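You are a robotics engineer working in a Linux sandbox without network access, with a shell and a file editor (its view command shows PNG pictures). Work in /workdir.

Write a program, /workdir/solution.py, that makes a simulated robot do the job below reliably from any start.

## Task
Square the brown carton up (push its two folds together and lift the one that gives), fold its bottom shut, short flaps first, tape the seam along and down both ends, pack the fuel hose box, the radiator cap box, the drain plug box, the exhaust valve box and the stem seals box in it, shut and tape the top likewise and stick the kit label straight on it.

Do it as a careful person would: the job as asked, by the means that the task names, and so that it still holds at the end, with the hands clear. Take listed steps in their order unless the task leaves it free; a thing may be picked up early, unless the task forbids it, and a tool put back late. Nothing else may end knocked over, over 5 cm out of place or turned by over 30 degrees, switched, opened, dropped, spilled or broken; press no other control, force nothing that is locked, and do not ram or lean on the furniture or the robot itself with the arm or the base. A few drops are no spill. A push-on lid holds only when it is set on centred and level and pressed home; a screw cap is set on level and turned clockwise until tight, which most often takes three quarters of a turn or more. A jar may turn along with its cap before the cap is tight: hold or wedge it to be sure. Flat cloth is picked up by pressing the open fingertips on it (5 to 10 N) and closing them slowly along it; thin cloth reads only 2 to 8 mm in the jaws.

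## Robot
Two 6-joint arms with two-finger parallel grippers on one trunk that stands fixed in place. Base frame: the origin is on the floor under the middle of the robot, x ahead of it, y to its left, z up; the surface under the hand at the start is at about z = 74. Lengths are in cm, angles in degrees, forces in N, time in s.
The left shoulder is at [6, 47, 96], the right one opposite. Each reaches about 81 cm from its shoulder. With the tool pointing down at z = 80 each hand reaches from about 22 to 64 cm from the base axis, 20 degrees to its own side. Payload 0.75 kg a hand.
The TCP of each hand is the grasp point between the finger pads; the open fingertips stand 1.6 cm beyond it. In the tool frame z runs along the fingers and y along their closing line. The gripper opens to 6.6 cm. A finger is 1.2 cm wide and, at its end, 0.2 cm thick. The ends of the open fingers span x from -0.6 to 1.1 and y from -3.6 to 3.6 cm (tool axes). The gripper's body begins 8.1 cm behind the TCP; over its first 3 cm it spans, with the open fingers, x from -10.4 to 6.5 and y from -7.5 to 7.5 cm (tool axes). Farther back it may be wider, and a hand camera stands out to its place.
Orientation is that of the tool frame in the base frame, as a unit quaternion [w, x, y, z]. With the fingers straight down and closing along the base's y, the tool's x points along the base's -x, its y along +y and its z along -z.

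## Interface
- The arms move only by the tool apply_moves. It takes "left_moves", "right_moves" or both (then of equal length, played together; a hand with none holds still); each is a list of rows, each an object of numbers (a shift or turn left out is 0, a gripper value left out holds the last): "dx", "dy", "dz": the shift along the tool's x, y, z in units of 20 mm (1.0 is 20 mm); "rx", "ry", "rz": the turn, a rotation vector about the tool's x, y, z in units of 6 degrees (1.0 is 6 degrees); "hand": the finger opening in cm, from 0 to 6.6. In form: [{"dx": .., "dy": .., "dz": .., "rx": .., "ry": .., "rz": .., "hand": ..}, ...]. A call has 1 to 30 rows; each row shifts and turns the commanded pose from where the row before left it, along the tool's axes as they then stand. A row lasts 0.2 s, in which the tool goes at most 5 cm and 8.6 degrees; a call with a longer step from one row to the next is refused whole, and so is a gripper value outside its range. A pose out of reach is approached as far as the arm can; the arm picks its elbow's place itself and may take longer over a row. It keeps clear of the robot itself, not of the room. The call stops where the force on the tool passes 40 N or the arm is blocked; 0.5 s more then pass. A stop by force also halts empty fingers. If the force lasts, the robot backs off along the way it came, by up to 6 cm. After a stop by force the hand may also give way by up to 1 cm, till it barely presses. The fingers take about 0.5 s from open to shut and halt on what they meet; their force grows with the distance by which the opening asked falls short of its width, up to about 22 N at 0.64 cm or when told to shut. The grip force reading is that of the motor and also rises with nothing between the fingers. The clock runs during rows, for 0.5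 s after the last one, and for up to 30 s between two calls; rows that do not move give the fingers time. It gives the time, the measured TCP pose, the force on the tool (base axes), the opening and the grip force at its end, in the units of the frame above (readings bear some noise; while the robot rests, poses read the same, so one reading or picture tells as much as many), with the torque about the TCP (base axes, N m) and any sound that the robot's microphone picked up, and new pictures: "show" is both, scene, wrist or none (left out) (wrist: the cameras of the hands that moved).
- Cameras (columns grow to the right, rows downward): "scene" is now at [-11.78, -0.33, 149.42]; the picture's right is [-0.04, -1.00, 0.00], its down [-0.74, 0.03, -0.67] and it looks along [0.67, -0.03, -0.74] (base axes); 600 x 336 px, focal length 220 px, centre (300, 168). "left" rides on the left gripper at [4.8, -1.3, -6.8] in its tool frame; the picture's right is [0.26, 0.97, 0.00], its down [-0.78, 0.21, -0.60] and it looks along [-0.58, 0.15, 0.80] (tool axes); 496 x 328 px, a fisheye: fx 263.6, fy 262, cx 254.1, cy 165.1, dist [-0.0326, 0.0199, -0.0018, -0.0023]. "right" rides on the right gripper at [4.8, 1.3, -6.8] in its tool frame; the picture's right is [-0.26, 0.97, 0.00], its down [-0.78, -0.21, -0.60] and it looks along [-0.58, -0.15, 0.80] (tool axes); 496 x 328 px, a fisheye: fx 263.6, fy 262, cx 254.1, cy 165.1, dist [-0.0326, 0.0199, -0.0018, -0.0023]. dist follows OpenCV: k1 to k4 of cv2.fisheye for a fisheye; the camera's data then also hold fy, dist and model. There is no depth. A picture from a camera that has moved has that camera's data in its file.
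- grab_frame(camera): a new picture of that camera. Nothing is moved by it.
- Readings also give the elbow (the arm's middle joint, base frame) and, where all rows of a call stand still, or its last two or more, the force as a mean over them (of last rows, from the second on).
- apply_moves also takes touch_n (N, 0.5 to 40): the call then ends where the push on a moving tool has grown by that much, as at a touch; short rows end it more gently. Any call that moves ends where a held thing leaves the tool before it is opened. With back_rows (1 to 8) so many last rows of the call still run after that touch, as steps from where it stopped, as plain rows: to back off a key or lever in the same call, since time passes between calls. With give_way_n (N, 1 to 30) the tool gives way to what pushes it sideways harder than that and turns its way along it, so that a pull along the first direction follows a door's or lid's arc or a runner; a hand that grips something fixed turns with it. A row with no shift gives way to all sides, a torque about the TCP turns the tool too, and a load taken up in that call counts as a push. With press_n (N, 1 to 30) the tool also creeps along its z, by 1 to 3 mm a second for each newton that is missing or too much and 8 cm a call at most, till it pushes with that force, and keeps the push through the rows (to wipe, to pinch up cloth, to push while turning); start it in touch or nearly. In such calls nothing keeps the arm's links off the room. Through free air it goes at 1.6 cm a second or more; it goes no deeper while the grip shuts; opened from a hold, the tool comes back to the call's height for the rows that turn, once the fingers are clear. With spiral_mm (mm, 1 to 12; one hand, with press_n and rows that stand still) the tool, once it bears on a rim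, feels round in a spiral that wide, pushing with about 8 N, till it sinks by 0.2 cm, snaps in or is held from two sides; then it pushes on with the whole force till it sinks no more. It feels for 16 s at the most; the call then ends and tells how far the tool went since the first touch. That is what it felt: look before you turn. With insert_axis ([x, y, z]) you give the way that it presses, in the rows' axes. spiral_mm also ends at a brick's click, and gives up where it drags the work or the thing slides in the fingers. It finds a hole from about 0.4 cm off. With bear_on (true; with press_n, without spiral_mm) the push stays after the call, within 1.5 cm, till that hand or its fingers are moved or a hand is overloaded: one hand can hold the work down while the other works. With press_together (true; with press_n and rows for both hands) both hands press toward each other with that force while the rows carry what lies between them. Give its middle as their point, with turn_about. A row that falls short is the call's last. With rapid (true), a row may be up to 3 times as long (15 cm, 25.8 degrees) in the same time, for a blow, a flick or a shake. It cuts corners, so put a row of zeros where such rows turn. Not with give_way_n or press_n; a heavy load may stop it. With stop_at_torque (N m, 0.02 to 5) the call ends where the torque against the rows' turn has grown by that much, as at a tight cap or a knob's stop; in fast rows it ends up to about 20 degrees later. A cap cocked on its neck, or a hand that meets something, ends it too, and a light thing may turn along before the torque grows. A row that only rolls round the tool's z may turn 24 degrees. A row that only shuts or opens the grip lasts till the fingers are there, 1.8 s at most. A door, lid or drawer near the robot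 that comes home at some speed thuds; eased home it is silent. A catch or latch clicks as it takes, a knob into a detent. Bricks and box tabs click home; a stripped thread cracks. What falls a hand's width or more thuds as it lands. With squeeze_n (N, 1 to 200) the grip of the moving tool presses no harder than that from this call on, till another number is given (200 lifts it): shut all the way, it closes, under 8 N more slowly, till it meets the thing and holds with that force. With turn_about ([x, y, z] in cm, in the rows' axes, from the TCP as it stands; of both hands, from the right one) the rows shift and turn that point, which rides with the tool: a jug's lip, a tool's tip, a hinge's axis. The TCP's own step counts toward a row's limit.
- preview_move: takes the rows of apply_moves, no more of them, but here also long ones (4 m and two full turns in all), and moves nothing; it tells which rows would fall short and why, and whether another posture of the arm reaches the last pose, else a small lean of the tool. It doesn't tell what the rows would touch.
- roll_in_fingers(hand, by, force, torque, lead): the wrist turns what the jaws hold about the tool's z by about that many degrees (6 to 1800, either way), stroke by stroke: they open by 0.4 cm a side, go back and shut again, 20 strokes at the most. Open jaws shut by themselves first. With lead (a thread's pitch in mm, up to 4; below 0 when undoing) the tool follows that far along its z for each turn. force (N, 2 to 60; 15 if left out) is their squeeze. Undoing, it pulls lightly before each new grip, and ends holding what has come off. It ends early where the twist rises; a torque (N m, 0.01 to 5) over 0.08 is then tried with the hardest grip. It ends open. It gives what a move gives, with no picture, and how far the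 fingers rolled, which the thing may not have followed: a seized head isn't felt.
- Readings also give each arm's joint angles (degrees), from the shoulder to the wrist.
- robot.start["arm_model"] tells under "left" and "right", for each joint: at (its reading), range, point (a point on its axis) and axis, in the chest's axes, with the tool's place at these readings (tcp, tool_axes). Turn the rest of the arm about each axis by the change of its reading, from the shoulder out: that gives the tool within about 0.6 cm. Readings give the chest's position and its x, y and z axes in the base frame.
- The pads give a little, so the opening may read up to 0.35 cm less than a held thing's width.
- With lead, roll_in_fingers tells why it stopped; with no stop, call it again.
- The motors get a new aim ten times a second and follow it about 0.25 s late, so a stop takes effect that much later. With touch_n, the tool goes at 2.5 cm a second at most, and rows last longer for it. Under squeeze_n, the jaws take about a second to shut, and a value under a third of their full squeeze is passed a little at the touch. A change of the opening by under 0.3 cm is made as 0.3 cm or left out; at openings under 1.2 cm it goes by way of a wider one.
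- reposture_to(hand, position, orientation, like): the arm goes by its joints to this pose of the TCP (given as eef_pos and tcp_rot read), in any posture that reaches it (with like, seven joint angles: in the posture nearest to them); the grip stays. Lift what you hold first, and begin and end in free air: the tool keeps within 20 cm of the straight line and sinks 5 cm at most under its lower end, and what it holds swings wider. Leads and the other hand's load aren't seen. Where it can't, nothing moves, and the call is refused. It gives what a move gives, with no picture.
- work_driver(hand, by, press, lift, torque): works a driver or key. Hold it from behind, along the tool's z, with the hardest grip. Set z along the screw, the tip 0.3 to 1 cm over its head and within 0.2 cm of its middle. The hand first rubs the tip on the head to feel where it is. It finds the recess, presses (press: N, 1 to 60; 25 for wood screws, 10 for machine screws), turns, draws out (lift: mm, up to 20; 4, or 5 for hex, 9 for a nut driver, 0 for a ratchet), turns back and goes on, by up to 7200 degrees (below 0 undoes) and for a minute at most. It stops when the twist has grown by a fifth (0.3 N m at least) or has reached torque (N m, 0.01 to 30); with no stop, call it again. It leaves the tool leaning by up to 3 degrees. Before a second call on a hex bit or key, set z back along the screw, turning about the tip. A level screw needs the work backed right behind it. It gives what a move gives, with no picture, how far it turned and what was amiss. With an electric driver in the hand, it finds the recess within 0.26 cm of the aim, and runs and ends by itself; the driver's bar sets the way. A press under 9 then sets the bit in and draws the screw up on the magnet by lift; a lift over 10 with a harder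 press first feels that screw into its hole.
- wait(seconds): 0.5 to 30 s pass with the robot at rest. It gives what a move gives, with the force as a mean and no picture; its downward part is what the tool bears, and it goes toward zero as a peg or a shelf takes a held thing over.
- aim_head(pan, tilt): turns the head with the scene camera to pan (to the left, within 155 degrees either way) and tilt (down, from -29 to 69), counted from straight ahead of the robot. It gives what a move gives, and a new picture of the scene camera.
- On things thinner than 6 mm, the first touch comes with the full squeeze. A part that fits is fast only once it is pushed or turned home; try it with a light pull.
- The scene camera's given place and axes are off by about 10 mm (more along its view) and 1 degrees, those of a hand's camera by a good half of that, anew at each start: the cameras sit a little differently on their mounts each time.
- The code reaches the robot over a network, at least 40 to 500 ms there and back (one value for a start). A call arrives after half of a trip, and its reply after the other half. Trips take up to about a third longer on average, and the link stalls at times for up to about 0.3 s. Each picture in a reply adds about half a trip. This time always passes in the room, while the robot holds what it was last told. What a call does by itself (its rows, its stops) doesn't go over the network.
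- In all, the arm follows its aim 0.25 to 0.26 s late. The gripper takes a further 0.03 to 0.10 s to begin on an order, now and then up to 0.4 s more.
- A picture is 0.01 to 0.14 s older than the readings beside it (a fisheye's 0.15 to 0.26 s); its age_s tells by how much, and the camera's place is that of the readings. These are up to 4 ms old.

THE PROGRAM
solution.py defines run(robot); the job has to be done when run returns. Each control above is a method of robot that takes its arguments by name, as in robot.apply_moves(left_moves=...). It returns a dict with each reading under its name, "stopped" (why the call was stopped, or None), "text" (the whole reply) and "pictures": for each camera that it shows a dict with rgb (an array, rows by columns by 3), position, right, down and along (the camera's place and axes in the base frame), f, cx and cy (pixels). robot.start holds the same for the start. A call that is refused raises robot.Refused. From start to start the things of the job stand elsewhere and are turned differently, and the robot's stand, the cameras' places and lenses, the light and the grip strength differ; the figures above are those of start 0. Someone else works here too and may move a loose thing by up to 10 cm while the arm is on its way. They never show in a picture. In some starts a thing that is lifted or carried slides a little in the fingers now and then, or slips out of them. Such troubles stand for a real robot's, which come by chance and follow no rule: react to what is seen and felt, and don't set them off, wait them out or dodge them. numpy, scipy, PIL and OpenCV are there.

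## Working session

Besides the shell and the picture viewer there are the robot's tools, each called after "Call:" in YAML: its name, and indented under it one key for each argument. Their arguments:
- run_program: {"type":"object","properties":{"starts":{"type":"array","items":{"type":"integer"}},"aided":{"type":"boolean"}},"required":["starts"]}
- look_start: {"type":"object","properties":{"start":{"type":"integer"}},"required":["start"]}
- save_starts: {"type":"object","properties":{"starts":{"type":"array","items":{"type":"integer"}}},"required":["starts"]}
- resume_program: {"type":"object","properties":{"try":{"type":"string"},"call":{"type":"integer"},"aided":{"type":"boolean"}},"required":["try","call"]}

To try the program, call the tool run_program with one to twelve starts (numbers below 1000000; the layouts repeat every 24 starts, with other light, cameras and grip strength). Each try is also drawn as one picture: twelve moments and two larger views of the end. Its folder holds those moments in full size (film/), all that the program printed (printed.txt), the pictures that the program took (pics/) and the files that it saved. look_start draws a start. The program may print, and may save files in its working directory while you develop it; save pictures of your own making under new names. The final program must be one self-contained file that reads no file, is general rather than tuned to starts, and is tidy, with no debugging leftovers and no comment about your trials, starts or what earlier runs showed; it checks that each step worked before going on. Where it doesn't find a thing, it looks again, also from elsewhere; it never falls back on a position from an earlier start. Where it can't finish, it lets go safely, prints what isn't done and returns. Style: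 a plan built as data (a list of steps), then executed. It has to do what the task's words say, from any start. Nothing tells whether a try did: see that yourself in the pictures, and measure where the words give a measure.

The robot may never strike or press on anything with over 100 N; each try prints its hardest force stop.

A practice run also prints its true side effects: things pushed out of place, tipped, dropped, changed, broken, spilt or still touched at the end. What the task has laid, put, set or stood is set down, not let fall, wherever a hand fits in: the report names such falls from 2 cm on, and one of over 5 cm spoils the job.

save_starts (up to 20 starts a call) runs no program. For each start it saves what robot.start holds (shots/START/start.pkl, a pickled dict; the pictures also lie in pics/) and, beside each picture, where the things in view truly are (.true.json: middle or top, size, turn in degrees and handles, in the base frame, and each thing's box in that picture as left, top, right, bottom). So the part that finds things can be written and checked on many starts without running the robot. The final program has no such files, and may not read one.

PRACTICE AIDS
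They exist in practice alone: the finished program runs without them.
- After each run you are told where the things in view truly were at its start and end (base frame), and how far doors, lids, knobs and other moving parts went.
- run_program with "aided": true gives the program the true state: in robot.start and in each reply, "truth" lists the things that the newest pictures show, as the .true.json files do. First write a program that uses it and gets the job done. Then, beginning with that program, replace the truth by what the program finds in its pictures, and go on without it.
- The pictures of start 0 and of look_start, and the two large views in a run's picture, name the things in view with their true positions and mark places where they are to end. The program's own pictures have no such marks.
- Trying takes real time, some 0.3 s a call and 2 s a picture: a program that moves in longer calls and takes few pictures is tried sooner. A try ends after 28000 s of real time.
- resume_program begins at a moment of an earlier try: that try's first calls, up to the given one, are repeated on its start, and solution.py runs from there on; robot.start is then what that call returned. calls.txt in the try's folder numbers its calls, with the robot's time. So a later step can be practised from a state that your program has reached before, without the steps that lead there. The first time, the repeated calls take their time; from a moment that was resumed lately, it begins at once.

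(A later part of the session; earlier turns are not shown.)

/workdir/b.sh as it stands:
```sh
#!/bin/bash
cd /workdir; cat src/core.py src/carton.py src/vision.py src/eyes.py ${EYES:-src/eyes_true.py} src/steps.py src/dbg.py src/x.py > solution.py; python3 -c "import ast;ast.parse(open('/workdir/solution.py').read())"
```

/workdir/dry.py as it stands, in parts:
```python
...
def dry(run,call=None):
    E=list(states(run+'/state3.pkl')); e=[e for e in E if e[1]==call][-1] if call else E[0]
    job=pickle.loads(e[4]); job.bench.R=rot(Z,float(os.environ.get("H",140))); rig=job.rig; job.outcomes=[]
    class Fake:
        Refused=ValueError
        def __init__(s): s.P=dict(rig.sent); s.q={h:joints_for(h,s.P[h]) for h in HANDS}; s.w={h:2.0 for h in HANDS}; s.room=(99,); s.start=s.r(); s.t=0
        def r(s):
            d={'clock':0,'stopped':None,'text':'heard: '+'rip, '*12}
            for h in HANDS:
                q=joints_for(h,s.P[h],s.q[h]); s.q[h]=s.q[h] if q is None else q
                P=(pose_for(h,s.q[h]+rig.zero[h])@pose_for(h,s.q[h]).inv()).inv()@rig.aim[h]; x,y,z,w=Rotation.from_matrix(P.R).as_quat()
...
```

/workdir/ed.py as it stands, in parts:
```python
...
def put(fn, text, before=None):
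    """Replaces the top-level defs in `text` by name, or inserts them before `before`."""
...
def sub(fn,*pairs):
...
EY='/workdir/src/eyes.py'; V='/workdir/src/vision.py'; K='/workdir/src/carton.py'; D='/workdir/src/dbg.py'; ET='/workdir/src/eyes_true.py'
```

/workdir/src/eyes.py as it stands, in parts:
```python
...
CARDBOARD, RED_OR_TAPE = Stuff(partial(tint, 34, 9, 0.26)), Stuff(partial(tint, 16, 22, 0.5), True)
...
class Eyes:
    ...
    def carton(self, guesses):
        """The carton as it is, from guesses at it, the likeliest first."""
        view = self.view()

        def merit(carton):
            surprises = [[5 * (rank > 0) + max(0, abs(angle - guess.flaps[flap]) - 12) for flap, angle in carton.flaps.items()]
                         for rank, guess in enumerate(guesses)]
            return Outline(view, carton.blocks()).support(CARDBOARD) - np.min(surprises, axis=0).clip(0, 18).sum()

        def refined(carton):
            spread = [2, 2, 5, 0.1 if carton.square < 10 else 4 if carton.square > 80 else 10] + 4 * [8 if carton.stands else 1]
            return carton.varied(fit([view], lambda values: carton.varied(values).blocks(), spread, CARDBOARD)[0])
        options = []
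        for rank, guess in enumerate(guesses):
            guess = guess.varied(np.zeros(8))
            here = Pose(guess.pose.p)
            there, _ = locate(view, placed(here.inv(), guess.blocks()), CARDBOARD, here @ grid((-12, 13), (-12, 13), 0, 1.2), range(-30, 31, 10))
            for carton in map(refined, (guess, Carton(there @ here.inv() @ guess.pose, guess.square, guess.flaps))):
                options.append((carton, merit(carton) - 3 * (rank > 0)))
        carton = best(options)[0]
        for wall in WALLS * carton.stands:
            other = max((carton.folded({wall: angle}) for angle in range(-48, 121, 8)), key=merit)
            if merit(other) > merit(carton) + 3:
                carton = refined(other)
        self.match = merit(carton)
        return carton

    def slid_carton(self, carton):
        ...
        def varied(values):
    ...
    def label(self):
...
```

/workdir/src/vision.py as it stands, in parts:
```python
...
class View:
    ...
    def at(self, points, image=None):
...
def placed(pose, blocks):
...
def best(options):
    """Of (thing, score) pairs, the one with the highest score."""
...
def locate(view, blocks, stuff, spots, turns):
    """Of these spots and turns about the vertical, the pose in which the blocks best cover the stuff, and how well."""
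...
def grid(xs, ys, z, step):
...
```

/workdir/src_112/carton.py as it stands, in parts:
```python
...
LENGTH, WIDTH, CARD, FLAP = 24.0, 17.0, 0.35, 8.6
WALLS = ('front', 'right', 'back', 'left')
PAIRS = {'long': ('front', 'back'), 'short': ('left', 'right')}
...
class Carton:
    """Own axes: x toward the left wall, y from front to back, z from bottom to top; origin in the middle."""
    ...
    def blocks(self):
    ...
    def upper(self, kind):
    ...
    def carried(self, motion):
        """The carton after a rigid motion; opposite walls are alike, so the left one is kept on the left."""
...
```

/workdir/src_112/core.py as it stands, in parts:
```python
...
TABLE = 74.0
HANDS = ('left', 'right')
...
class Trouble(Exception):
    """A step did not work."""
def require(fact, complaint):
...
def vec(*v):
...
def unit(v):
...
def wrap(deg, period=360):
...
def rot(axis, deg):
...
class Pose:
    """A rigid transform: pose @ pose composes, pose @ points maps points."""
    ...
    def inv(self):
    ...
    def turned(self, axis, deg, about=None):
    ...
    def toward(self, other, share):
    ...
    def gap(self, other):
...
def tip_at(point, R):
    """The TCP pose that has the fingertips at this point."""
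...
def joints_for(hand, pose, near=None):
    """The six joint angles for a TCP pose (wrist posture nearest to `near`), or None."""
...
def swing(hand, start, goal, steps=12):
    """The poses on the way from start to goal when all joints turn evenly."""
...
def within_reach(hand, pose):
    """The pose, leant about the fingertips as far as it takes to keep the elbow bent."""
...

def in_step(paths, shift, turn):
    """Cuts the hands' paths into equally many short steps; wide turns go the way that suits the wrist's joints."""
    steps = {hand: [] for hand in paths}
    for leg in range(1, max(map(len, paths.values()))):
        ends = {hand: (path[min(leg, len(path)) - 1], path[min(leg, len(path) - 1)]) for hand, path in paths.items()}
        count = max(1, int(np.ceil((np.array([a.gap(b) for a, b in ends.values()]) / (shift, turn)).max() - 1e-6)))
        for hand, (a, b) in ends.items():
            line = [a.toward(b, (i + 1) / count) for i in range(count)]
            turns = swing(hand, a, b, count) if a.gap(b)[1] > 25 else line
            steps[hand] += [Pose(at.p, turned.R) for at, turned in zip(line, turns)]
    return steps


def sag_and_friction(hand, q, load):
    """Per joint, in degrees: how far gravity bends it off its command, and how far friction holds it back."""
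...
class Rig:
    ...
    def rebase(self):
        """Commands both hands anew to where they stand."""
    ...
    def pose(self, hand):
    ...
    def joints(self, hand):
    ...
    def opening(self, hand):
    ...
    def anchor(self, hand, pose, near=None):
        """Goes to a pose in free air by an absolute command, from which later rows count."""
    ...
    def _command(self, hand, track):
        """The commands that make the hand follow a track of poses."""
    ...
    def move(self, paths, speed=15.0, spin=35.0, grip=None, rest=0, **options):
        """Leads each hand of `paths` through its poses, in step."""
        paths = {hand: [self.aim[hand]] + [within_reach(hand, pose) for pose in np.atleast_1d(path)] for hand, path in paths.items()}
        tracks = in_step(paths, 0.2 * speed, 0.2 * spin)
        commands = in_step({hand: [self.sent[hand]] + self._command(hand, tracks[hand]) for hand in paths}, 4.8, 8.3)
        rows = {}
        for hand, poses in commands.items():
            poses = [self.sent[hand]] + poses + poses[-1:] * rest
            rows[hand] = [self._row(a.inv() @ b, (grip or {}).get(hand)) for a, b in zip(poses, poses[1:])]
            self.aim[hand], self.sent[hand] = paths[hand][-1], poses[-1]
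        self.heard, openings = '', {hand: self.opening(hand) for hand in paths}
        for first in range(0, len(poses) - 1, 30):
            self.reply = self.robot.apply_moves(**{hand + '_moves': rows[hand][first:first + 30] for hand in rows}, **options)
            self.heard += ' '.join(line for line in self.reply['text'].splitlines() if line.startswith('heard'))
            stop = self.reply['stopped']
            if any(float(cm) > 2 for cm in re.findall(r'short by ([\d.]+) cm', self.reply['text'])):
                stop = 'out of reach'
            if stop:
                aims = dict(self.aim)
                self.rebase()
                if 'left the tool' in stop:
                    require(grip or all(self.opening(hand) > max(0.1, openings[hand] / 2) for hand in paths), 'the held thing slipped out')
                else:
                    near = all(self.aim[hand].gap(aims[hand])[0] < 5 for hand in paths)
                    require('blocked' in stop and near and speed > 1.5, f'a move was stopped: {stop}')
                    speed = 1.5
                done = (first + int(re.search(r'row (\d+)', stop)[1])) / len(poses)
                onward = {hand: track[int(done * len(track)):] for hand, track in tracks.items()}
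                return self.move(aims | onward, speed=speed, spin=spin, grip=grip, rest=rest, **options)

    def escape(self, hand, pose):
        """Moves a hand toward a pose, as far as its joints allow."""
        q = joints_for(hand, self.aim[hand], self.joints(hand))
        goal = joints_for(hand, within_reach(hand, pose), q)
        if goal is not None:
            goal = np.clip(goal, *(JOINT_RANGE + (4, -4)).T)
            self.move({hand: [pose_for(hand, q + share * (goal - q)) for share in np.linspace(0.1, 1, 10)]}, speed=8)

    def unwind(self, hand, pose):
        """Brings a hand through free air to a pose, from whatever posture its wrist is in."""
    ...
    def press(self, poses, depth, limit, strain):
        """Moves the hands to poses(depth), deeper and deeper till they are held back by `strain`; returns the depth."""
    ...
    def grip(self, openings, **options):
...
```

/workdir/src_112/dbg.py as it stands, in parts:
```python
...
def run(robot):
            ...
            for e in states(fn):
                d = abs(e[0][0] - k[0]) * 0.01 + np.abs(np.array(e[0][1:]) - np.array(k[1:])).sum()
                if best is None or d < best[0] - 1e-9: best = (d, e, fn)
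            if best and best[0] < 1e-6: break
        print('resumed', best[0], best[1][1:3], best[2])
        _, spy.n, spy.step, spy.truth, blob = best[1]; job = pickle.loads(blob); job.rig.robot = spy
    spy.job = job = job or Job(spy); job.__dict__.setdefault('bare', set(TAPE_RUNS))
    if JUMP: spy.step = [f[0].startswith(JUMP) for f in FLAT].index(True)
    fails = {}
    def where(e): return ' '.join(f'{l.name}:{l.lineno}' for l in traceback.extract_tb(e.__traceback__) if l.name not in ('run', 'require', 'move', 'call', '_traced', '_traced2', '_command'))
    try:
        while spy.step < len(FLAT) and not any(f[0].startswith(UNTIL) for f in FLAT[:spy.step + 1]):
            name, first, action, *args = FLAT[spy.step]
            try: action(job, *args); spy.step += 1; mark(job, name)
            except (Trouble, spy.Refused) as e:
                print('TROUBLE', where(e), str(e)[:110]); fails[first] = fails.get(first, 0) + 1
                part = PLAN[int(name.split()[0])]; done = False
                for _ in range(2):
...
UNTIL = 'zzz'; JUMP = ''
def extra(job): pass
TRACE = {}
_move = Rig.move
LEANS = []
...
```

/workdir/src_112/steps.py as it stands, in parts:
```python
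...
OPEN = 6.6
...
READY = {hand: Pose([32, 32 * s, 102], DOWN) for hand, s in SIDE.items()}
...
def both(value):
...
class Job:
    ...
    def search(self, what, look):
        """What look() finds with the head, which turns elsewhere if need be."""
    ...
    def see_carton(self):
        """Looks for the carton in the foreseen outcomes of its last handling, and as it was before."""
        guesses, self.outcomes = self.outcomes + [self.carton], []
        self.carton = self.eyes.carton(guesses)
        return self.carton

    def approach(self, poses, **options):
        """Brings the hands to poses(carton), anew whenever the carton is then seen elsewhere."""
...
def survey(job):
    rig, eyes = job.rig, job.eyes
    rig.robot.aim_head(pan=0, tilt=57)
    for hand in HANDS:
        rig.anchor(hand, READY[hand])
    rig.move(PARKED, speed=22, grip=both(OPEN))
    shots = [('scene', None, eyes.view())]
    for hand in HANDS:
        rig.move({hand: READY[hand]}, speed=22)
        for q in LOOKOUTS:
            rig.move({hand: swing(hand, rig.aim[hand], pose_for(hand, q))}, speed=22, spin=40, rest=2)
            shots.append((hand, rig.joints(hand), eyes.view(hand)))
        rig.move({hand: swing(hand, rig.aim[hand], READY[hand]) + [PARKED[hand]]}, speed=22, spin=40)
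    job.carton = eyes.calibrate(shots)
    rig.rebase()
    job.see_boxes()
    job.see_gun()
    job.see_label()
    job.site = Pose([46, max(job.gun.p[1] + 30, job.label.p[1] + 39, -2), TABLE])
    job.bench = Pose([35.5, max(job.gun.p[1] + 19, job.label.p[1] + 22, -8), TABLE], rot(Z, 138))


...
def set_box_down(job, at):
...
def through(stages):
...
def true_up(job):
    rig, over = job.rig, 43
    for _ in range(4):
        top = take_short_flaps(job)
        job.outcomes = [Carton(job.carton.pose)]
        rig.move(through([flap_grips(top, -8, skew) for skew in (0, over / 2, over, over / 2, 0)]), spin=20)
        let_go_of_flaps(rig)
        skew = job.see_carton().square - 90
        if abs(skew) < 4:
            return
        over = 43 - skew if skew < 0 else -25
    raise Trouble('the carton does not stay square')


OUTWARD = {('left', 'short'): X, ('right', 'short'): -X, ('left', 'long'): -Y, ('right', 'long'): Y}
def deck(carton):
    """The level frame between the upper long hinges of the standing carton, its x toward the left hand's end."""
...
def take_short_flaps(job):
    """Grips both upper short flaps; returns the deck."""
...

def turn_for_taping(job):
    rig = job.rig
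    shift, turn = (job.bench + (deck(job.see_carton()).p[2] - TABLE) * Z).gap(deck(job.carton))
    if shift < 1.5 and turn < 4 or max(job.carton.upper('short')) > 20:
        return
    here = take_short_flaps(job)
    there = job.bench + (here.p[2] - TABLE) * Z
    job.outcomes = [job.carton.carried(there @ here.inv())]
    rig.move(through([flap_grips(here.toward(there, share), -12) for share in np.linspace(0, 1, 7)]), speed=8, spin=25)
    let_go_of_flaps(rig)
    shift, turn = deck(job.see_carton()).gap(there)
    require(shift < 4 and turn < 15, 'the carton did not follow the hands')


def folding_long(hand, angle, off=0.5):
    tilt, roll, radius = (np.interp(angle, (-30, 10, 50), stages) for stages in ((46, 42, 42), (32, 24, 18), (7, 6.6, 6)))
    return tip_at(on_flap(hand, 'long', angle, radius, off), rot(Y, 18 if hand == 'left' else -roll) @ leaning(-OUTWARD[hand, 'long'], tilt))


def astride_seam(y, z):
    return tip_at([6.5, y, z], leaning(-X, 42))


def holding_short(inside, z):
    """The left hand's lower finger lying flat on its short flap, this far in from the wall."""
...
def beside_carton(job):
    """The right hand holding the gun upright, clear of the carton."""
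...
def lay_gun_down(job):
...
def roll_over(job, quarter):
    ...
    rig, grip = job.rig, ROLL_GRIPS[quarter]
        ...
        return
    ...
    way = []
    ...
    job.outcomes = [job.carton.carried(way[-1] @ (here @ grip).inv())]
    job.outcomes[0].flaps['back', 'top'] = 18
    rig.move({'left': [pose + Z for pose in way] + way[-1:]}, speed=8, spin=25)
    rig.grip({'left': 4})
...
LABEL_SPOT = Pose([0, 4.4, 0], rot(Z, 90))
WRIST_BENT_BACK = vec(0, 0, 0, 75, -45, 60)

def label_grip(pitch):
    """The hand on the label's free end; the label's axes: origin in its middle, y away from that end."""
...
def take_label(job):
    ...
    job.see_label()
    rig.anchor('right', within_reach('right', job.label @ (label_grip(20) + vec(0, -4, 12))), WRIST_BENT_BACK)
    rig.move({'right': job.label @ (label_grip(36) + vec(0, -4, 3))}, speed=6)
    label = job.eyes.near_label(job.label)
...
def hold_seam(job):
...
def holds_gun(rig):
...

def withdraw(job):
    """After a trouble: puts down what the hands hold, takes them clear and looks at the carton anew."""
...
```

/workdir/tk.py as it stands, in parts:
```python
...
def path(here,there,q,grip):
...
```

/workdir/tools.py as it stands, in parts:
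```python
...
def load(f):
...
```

```bash
cd /workdir && python3 - <<'E'
from ed import *
sub(S,"""    rig.anchor('right', within_reach('right', job.label @ (label_grip(20) + vec(0, -4, 12))), WRIST_BENT_BACK)
""","""    above = within_reach('right', job.label @ (label_grip(20) + vec(0, -4, 12)))
    rig.anchor('right', above, wrap(joints_for('right', above) + WRIST_FLIP))
""","WRIST_BENT_BACK = vec(0, 0, 0, 75, -45, 60)","WRIST_FLIP = vec(0, 0, 0, 180, 0, 180)",
"    job.outcomes[0].flaps['back', 'top'] = 18\n","    job.outcomes[0].flaps |= {('back', 'top'): 18} | {(wall, 'bottom'): 90 for wall in WALLS}\n",
"rot(Z, 138))","rot(Z, 139))",
"        self.carton = self.eyes.carton(guesses)\n","        self.carton = self.search('the carton', lambda: self.eyes.carton(guesses))\n")
put(S,'''
def turn_for_taping(job):
    """Brings the carton to the bench: by its short flaps, or between the hands once these are folded."""
    rig = job.rig
    there = job.bench + (deck(job.see_carton()).p[2] - TABLE) * Z
    folded = max(job.carton.upper('short') + job.carton.upper('long')) > 30
    if np.less(there.gap(deck(job.carton)), (3, 9) if folded else (1.5, 4)).all():
        return
    if folded:
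        rig.move({hand: swing(hand, rig.aim[hand], pose + 12 * Z) for hand, pose in at_long_walls(deck(job.carton), -5).items()}, grip=both(OPEN))
        here = deck(job.approach(lambda carton: at_long_walls(deck(carton), -3)))
        hands = partial(at_long_walls, depth=rig.press(partial(at_long_walls, here), 0.5, 2, 0.6))
    else:
        here, hands = take_short_flaps(job), partial(flap_grips, angle=-12)
    job.outcomes = [job.carton.carried(there @ here.inv())]
    rig.move(through([hands(here.toward(there, share)) for share in np.linspace(0, 1, 7)]), speed=8, spin=25)
    let_go(rig)
    if folded:
        rig.move({hand: [rig.aim[hand] + 10 * Z, READY[hand]] for hand in HANDS})
    require(np.less(there.gap(deck(job.see_carton())), (4, 12)).all(), 'the carton did not follow the hands')

def at_long_walls(top, depth):
    return {hand: top @ tip_at(OUTWARD[hand, 'long'] * (WIDTH / 2 + CARD - depth) - 2.5 * Z, folding_long(hand, 50).R) for hand in HANDS}
''',before='def turn_for_taping')
sub(S,"let_go_of_flaps","let_go")
put(S,'''
def back_off(rig, hand):
    rig.grip({hand: min(OPEN, rig.opening(hand) + 2)})
    back = rig.aim[hand].back(5)
    rig.escape(hand, back + np.clip(102 - back.p[2], 0, 10) * Z)

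def withdraw(job):
    """After a trouble: puts down what the hands hold, takes them clear and looks at the carton anew."""
    rig = job.rig
    rig.rebase()
    if rig.load['right'] and holds_gun(rig):
        away = unit((rig.aim['right'].p - job.carton.pose.p) * (1, 1, 0))
        rig.escape('right', rig.aim['right'] + (1.5 * away + 2 * Z))
        rig.escape('right', rig.aim['right'] + vec(-3, -3, 10))
        back_off(rig, 'left')
        rig.unwind('left', READY['left'])
        rig.unwind('right', beside_carton(job))
        lay_gun_down(job)
    if job.taken_at and 1.5 < rig.opening('left') < 6:
        rig.move({'left': rig.aim['left'] + max(0, 98 - rig.aim['left'].p[2]) * Z}, speed=8)
        set_box_down(job, job.taken_at)
    rig.load['right'], job.taken_at = 0, None
    for hand in HANDS:
        back_off(rig, hand)
    for hand in HANDS:
        rig.unwind(hand, READY[hand])
    if job.carton:
        if max(job.carton.upper('long')) > 70:
            job.outcomes.append(job.carton.folded(dict(zip(PAIRS['long'], np.minimum(job.carton.upper('long'), 53)))))
        job.see_carton()
''',before='def withdraw')
sub(EY,"""        for rank, guess in enumerate(guesses):
            guess = guess.varied(np.zeros(8))
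            here = Pose(guess.pose.p)
            there, _ = locate(view, placed(here.inv(), guess.blocks()), CARDBOARD, here @ grid((-12, 13), (-12, 13), 0, 1.2), range(-30, 31, 10))
            for carton in map(refined, (guess, Carton(there @ here.inv() @ guess.pose, guess.square, guess.flaps))):
                options.append((carton, merit(carton) - 3 * (rank > 0)))
        carton = best(options)[0]
""","""        for reach, turn in (12, 30), (36, 90):
            for rank, guess in enumerate(guesses):
                guess = guess.varied(np.zeros(8))
                here = Pose(guess.pose.p)
                spots = here @ grid((-reach, reach), (-reach, reach), 0, 1.2)
                there, _ = locate(view, placed(here.inv(), guess.blocks()), CARDBOARD, spots, range(-turn, turn + 1, 10))
                options += [(carton, merit(carton) - 3 * (rank > 0)) for carton in map(refined, (guess, guess.carried(there @ here.inv())))]
            carton, score = best(options)
            if score > 0:
                break
""","""        self.match = merit(carton)
        return carton
""","""        self.match = merit(carton)
        return carton if self.match > -40 else None
""")
put(C,'''
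def lifting_steps(hand, a, b):
    """How many steps the shoulder needs to lift a load from one pose to another; stretched out, it is slow."""
    start, end = joints_for(hand, a), joints_for(hand, b)
    if start is None or end is None:
        return 1
    return (start[1] - end[1]) / np.interp(sag_and_friction(hand, start, 1)[0][1], (1.5, 1.9, 2.25), (6, 1.8, 0.5))

def in_step(paths, shift, turn, loaded=()):
    """Cuts the hands' paths into equally many short steps; wide turns go the way that suits the wrist's joints."""
    steps = {hand: [] for hand in paths}
    for leg in range(1, max(map(len, paths.values()))):
        ends = {hand: (path[min(leg, len(path)) - 1], path[min(leg, len(path) - 1)]) for hand, path in paths.items()}
        needs = [max(np.divide(a.gap(b), (shift, turn))) for a, b in ends.values()] + [lifting_steps(hand, *ends[hand]) for hand in loaded]
        count = max(1, int(np.ceil(max(needs) - 1e-6)))
        for hand, (a, b) in ends.items():
            line = [a.toward(b, (i + 1) / count) for i in range(count)]
            turns = swing(hand, a, b, count) if a.gap(b)[1] > 25 else line
            steps[hand] += [Pose(at.p, turned.R) for at, turned in zip(line, turns)]
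    return steps
''',before='def in_step')
s=open(C).read()
a=s.index("                aims = dict(self.aim)"); b=s.index("    def escape")
s=s[:a]+'''                self.rebase()
                row = first + int(re.search(r'row (\\d+)', stop)[1])
                done = np.argmin(sum(np.array([sum(pose.gap(commands[hand][row - 1])) for pose in leads[hand]]) for hand in paths))
                if 'left the tool' in stop:
                    require(grip or all(self.opening(hand) > max(0.1, openings[hand] / 2) for hand in paths), 'the held thing slipped out')
                else:
                    sagged = all(np.hypot(*(self.aim[hand].p - tracks[hand][done].p)[:2]) < 4 for hand in paths)
                    require('blocked;' in stop and sagged and speed > 1.5, f'a move was stopped: {stop}')
                    speed, spin = 1.5, 6
                return self.move({hand: track[done:] for hand, track in tracks.items()}, speed, spin, grip, rest, **options)

'''+s[b:]
open(C,'w').write(s)
sub(C,"""        commands = in_step({hand: [self.sent[hand]] + self._command(hand, tracks[hand]) for hand in paths}, 4.8, 8.3)
        rows = {}
        for hand, poses in commands.items():
            poses = [self.sent[hand]] + poses + poses[-1:] * rest
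""","""        leads = {hand: self._command(hand, tracks[hand]) for hand in paths}
        commands = in_step({hand: [self.sent[hand]] + lead + lead[-1:] * rest for hand, lead in leads.items()}, 4.8, 8.3,
                           [hand for hand in paths if self.load[hand]])
        rows = {}
        for hand, poses in commands.items():
            poses = [self.sent[hand]] + poses
""","""            stop = self.reply['stopped']
            if any(float(cm) > 2 for cm in re.findall(r'short by ([\\d.]+) cm', self.reply['text'])):
                stop = 'out of reach'
            if stop:
""","""            require(all(float(cm) <= 2 for cm in re.findall(r'short by ([\\d.]+) cm', self.reply['text'])), 'a pose is out of reach')
            stop = self.reply['stopped']
            if stop:
""")
E
sed -i 's/os.environ.get("H",140)/os.environ.get("H",139)/' dry.py; ./b.sh && ./dry.py 112; grep -h "stop at call" runs/*/printed.txt | sed 's/.*hand): //; s/; the.*//; s/at [0-9]*.*//' | sort | uniq -c | sort -rn | head
```

```text
dry ok 112_start0 1043
dry ok 112_start1 1020
dry ok 112_start3 1010
dry ok 112_start4 1030
dry ok 112_start5 1006
dry ok 112_start6 1032
     42 the held thing left the tool
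     24 the force on the tool passed its limit 
     20 the arm was blocked
      3 the arm was blocked (hand on something outside)
      1 the arm was blocked (hand on the robot's bod
      1 the arm was blocked (hand on the other arm)
```

```bash
cd /workdir && python3 - <<'E'
from ed import *
sub(D,"    fails = {}\n","    fails = {}; prepare(job)\n","def extra(job): pass\n","def extra(job): pass\ndef prepare(job): pass\n")
E
cat > src/x.py <<'E'
def prepare(job): job.carton.flaps |= {(wall, 'bottom'): 90 for wall in WALLS}
E
./b.sh; grep '^@.*3 hold_seam' runs/112_start[16]/printed.txt
```

```text
runs/112_start1/printed.txt:@172 t364 3 hold_seam
runs/112_start6/printed.txt:@164 t333 3 hold_seam
```

Call:
resume_program:
  try: "112_start1"
  call: 626
  aided: true

```text
start 1: the program ran to its end; ended at 1487 s after 97 calls; force stops 7, the hardest at 46 N; side effects: none; picture: runs/114_start1/film.png
truly, at the start (base frame, cm): fuel hose box middle [43.6, 32.1, 76.0], turned -37.0 degrees; brown carton inside top [41.0, -3.5, 82.8], turned -104.0 degrees; radiator cap box middle [38.1, 45.1, 76.0], turned 112.0 degrees; drain plug box middle [34.7, 22.9, 75.3], turned 1.0 degrees; exhaust valve box middle [52.3, 15.8, 75.4], turned 106.0 degrees; stem seals box middle [31.3, 31.8, 75.1], turned 11.0 degrees; kit label middle [55.9, -44.1, 81.5], turned -66.0 degrees; brown carton back wall middle [41.4, -21.1, 75.2], turned to 178.0 degrees (shut 90.0, open 0.0); brown carton back bottom flap middle [32.2, -18.8, 75.2], turned to 0.0 degrees (shut 90.0, open 0.0); brown carton front bottom flap middle [36.3, -2.3, 74.2], turned to 0.0 degrees (shut 90.0, open 0.0); brown carton back top flap middle [50.5, -23.3, 75.2], turned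 to 0.0 degrees (shut 90.0, open 0.0); brown carton left wall middle [46.2, -1.1, 74.9], turned to 2.0 degrees (shut 90.0, open 0.0); brown carton left bottom flap middle [37.5, 1.0, 74.9], turned to 0.0 degrees (shut 90.0, open 0.0); brown carton front top flap middle [54.5, -6.8, 74.2], turned to 0.0 degrees (shut 90.0, open 0.0); brown carton left top flap middle [54.9, -3.3, 74.9], turned to 0.0 degrees (shut 90.0, open 0.0); red tape gun middle [37.1, -47.2, 76.9], turned 70.0 degrees
truly, at the end (base frame, cm): brown carton middle [47.2, -12.7, 87.3], turned -26.0 degrees; fuel hose box middle [29.2, 1.7, 76.0], turned 24.0 degrees; brown carton inside top [50.9, -5.0, 91.9], turned -26.0 degrees; radiator cap box middle [25.5, 5.5, 76.0], turned -156.0 degrees; drain plug box middle [50.2, 39.5, 75.3], turned 0.0 degrees; exhaust valve box middle [58.5, 53.4, 75.4], turned 90.0 degrees; stem seals box middle [29.2, 1.7, 79.1], turned 23.0 degrees; kit label middle [55.8, -44.6, 81.5], turned -63.0 degrees; brown carton front bottom flap middle [49.0, -8.9, 92.4], turned to 90.6 degrees (shut 90.0, open 0.0); brown carton front top flap middle [46.6, -13.8, 78.1], turned to -19.4 degrees (shut 90.0, open 0.0); brown carton left bottom flap middle [43.9, -1.7, 91.6], turned to 97.5 degrees (shut 90.0, open 0.0); brown carton left wall middle [40.1, 0.3, 87.5], turned to 88.8 degrees (shut 90.0, open 0.0); label feeder middle [58.1, -43.4, 77.7], turned -63.0 degrees; brown carton back bottom flap middle [53.1, -1.2, 92.6], turned to 90.5 degrees (shut 90.0, open 0.0); brown carton left top flap middle [40.3, 0.5, 78.5], turned to 0.5 degrees (shut 90.0, open 0.0)
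truly, parts that move: brown carton back wall turns from 90 (shut) to 0 (open) degrees: 178 at the start, 64.2 to 178 on the way, 91.2 at the end; brown carton back bottom flap turns from 90 (shut) to 0 (open) degrees: 0 at the start, -6.1 to 90.6 on the way, 90.5 at the end; brown carton front bottom flap turns from 90 (shut) to 0 (open) degrees: 0 at the start, -1.5 to 90.8 on the way, 90.6 at the end; brown carton back top flap turns from 90 (shut) to 0 (open) degrees: 0 at the start, -20.1 to 17.5 on the way, 5.8 at the end; brown carton left wall turns from 90 (shut) to 0 (open) degrees: 2 at the start, 2 to 115.8 on the way, 88.8 at the end; brown carton left bottom flap turns from 90 (shut) to 0 (open) degrees: 0 at the start, -9.9 to 165.9 on the way, 97.5 at the end; brown carton front top flap turns from 90 (shut) to 0 (open) degrees: 0 at the start, -19.4 to 0 on the way, -19.4 at the end; brown carton left top flap turns from 90 (shut) to 0 (open) degrees: 0 at the start, -1.9 to 0.5 on the way, 0.5 at the end
```

```bash
cd /workdir; L=60 ./show.sh 0
```

```text
== runs/114_start1
TROUBLE turn_for_taping:1248 see_carton:915 search:901 the carton is not to be seen
TROUBLE withdraw:1711 see_carton:915 search:901 the carton is not to be seen
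TROUBLE withdraw:1711 see_carton:915 search:901 the carton is not to be seen
@663 t1331 withdrawn
TROUBLE turn_for_taping:1248 see_carton:915 search:901 the carton is not to be seen
TROUBLE withdraw:1711 see_carton:915 search:901 the carton is not to be seen
TROUBLE withdraw:1711 see_carton:915 search:901 the carton is not to be seen
@700 t1428 withdrawn
TROUBLE turn_for_taping:1248 see_carton:915 search:901 the carton is not to be seen
 T: p [51.1 -5. 87.4] yaw 154 tilt 179 sq 89 B[f91 r97 b90 l98] T[f-19] EYE [-0.9 -0.1 -8.2 179.9 2.2 -0.6 -6.7 -0.5 -7.5] -37.18
 T: p [51.1 -5. 87.4] yaw 154 tilt 179 sq 89 B[f91 r97 b90 l98] T[f-19] EYE [-0.7 -0. -8.2 179.9 1.8 -0.6 -6.7 -0.5 -7.5] 19.05
@723 t1487 withdrawn
GAVE UP
```

```bash
cd /workdir && cat > src/x.py <<'E'
def chosen(job): return any(np.hypot(*(job.label.p[:2] - p)) < 1.5 for p in [(53.5, -50.5), (56.4, -36.2)])
def _turn(job):
    if chosen(job) and job.__dict__.get('inj') != job.carton.end:
        b = job.bench; job.bench = b.turned(Z, 8) + vec(4, 3, 0)
        try: return turn_for_taping(job)
        finally: job.bench = b
    turn_for_taping(job)
def _hold(job):
    if chosen(job) and job.__dict__.get('inj') != job.carton.end:
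        job.inj = job.carton.end; raise Trouble('injected')
    hold_seam(job)
FLAT = [(n, f, {turn_for_taping: _turn, hold_seam: _hold}.get(a, a), *r) for n, f, a, *r in FLAT]
E
./b.sh
```

```text
(no output)
```

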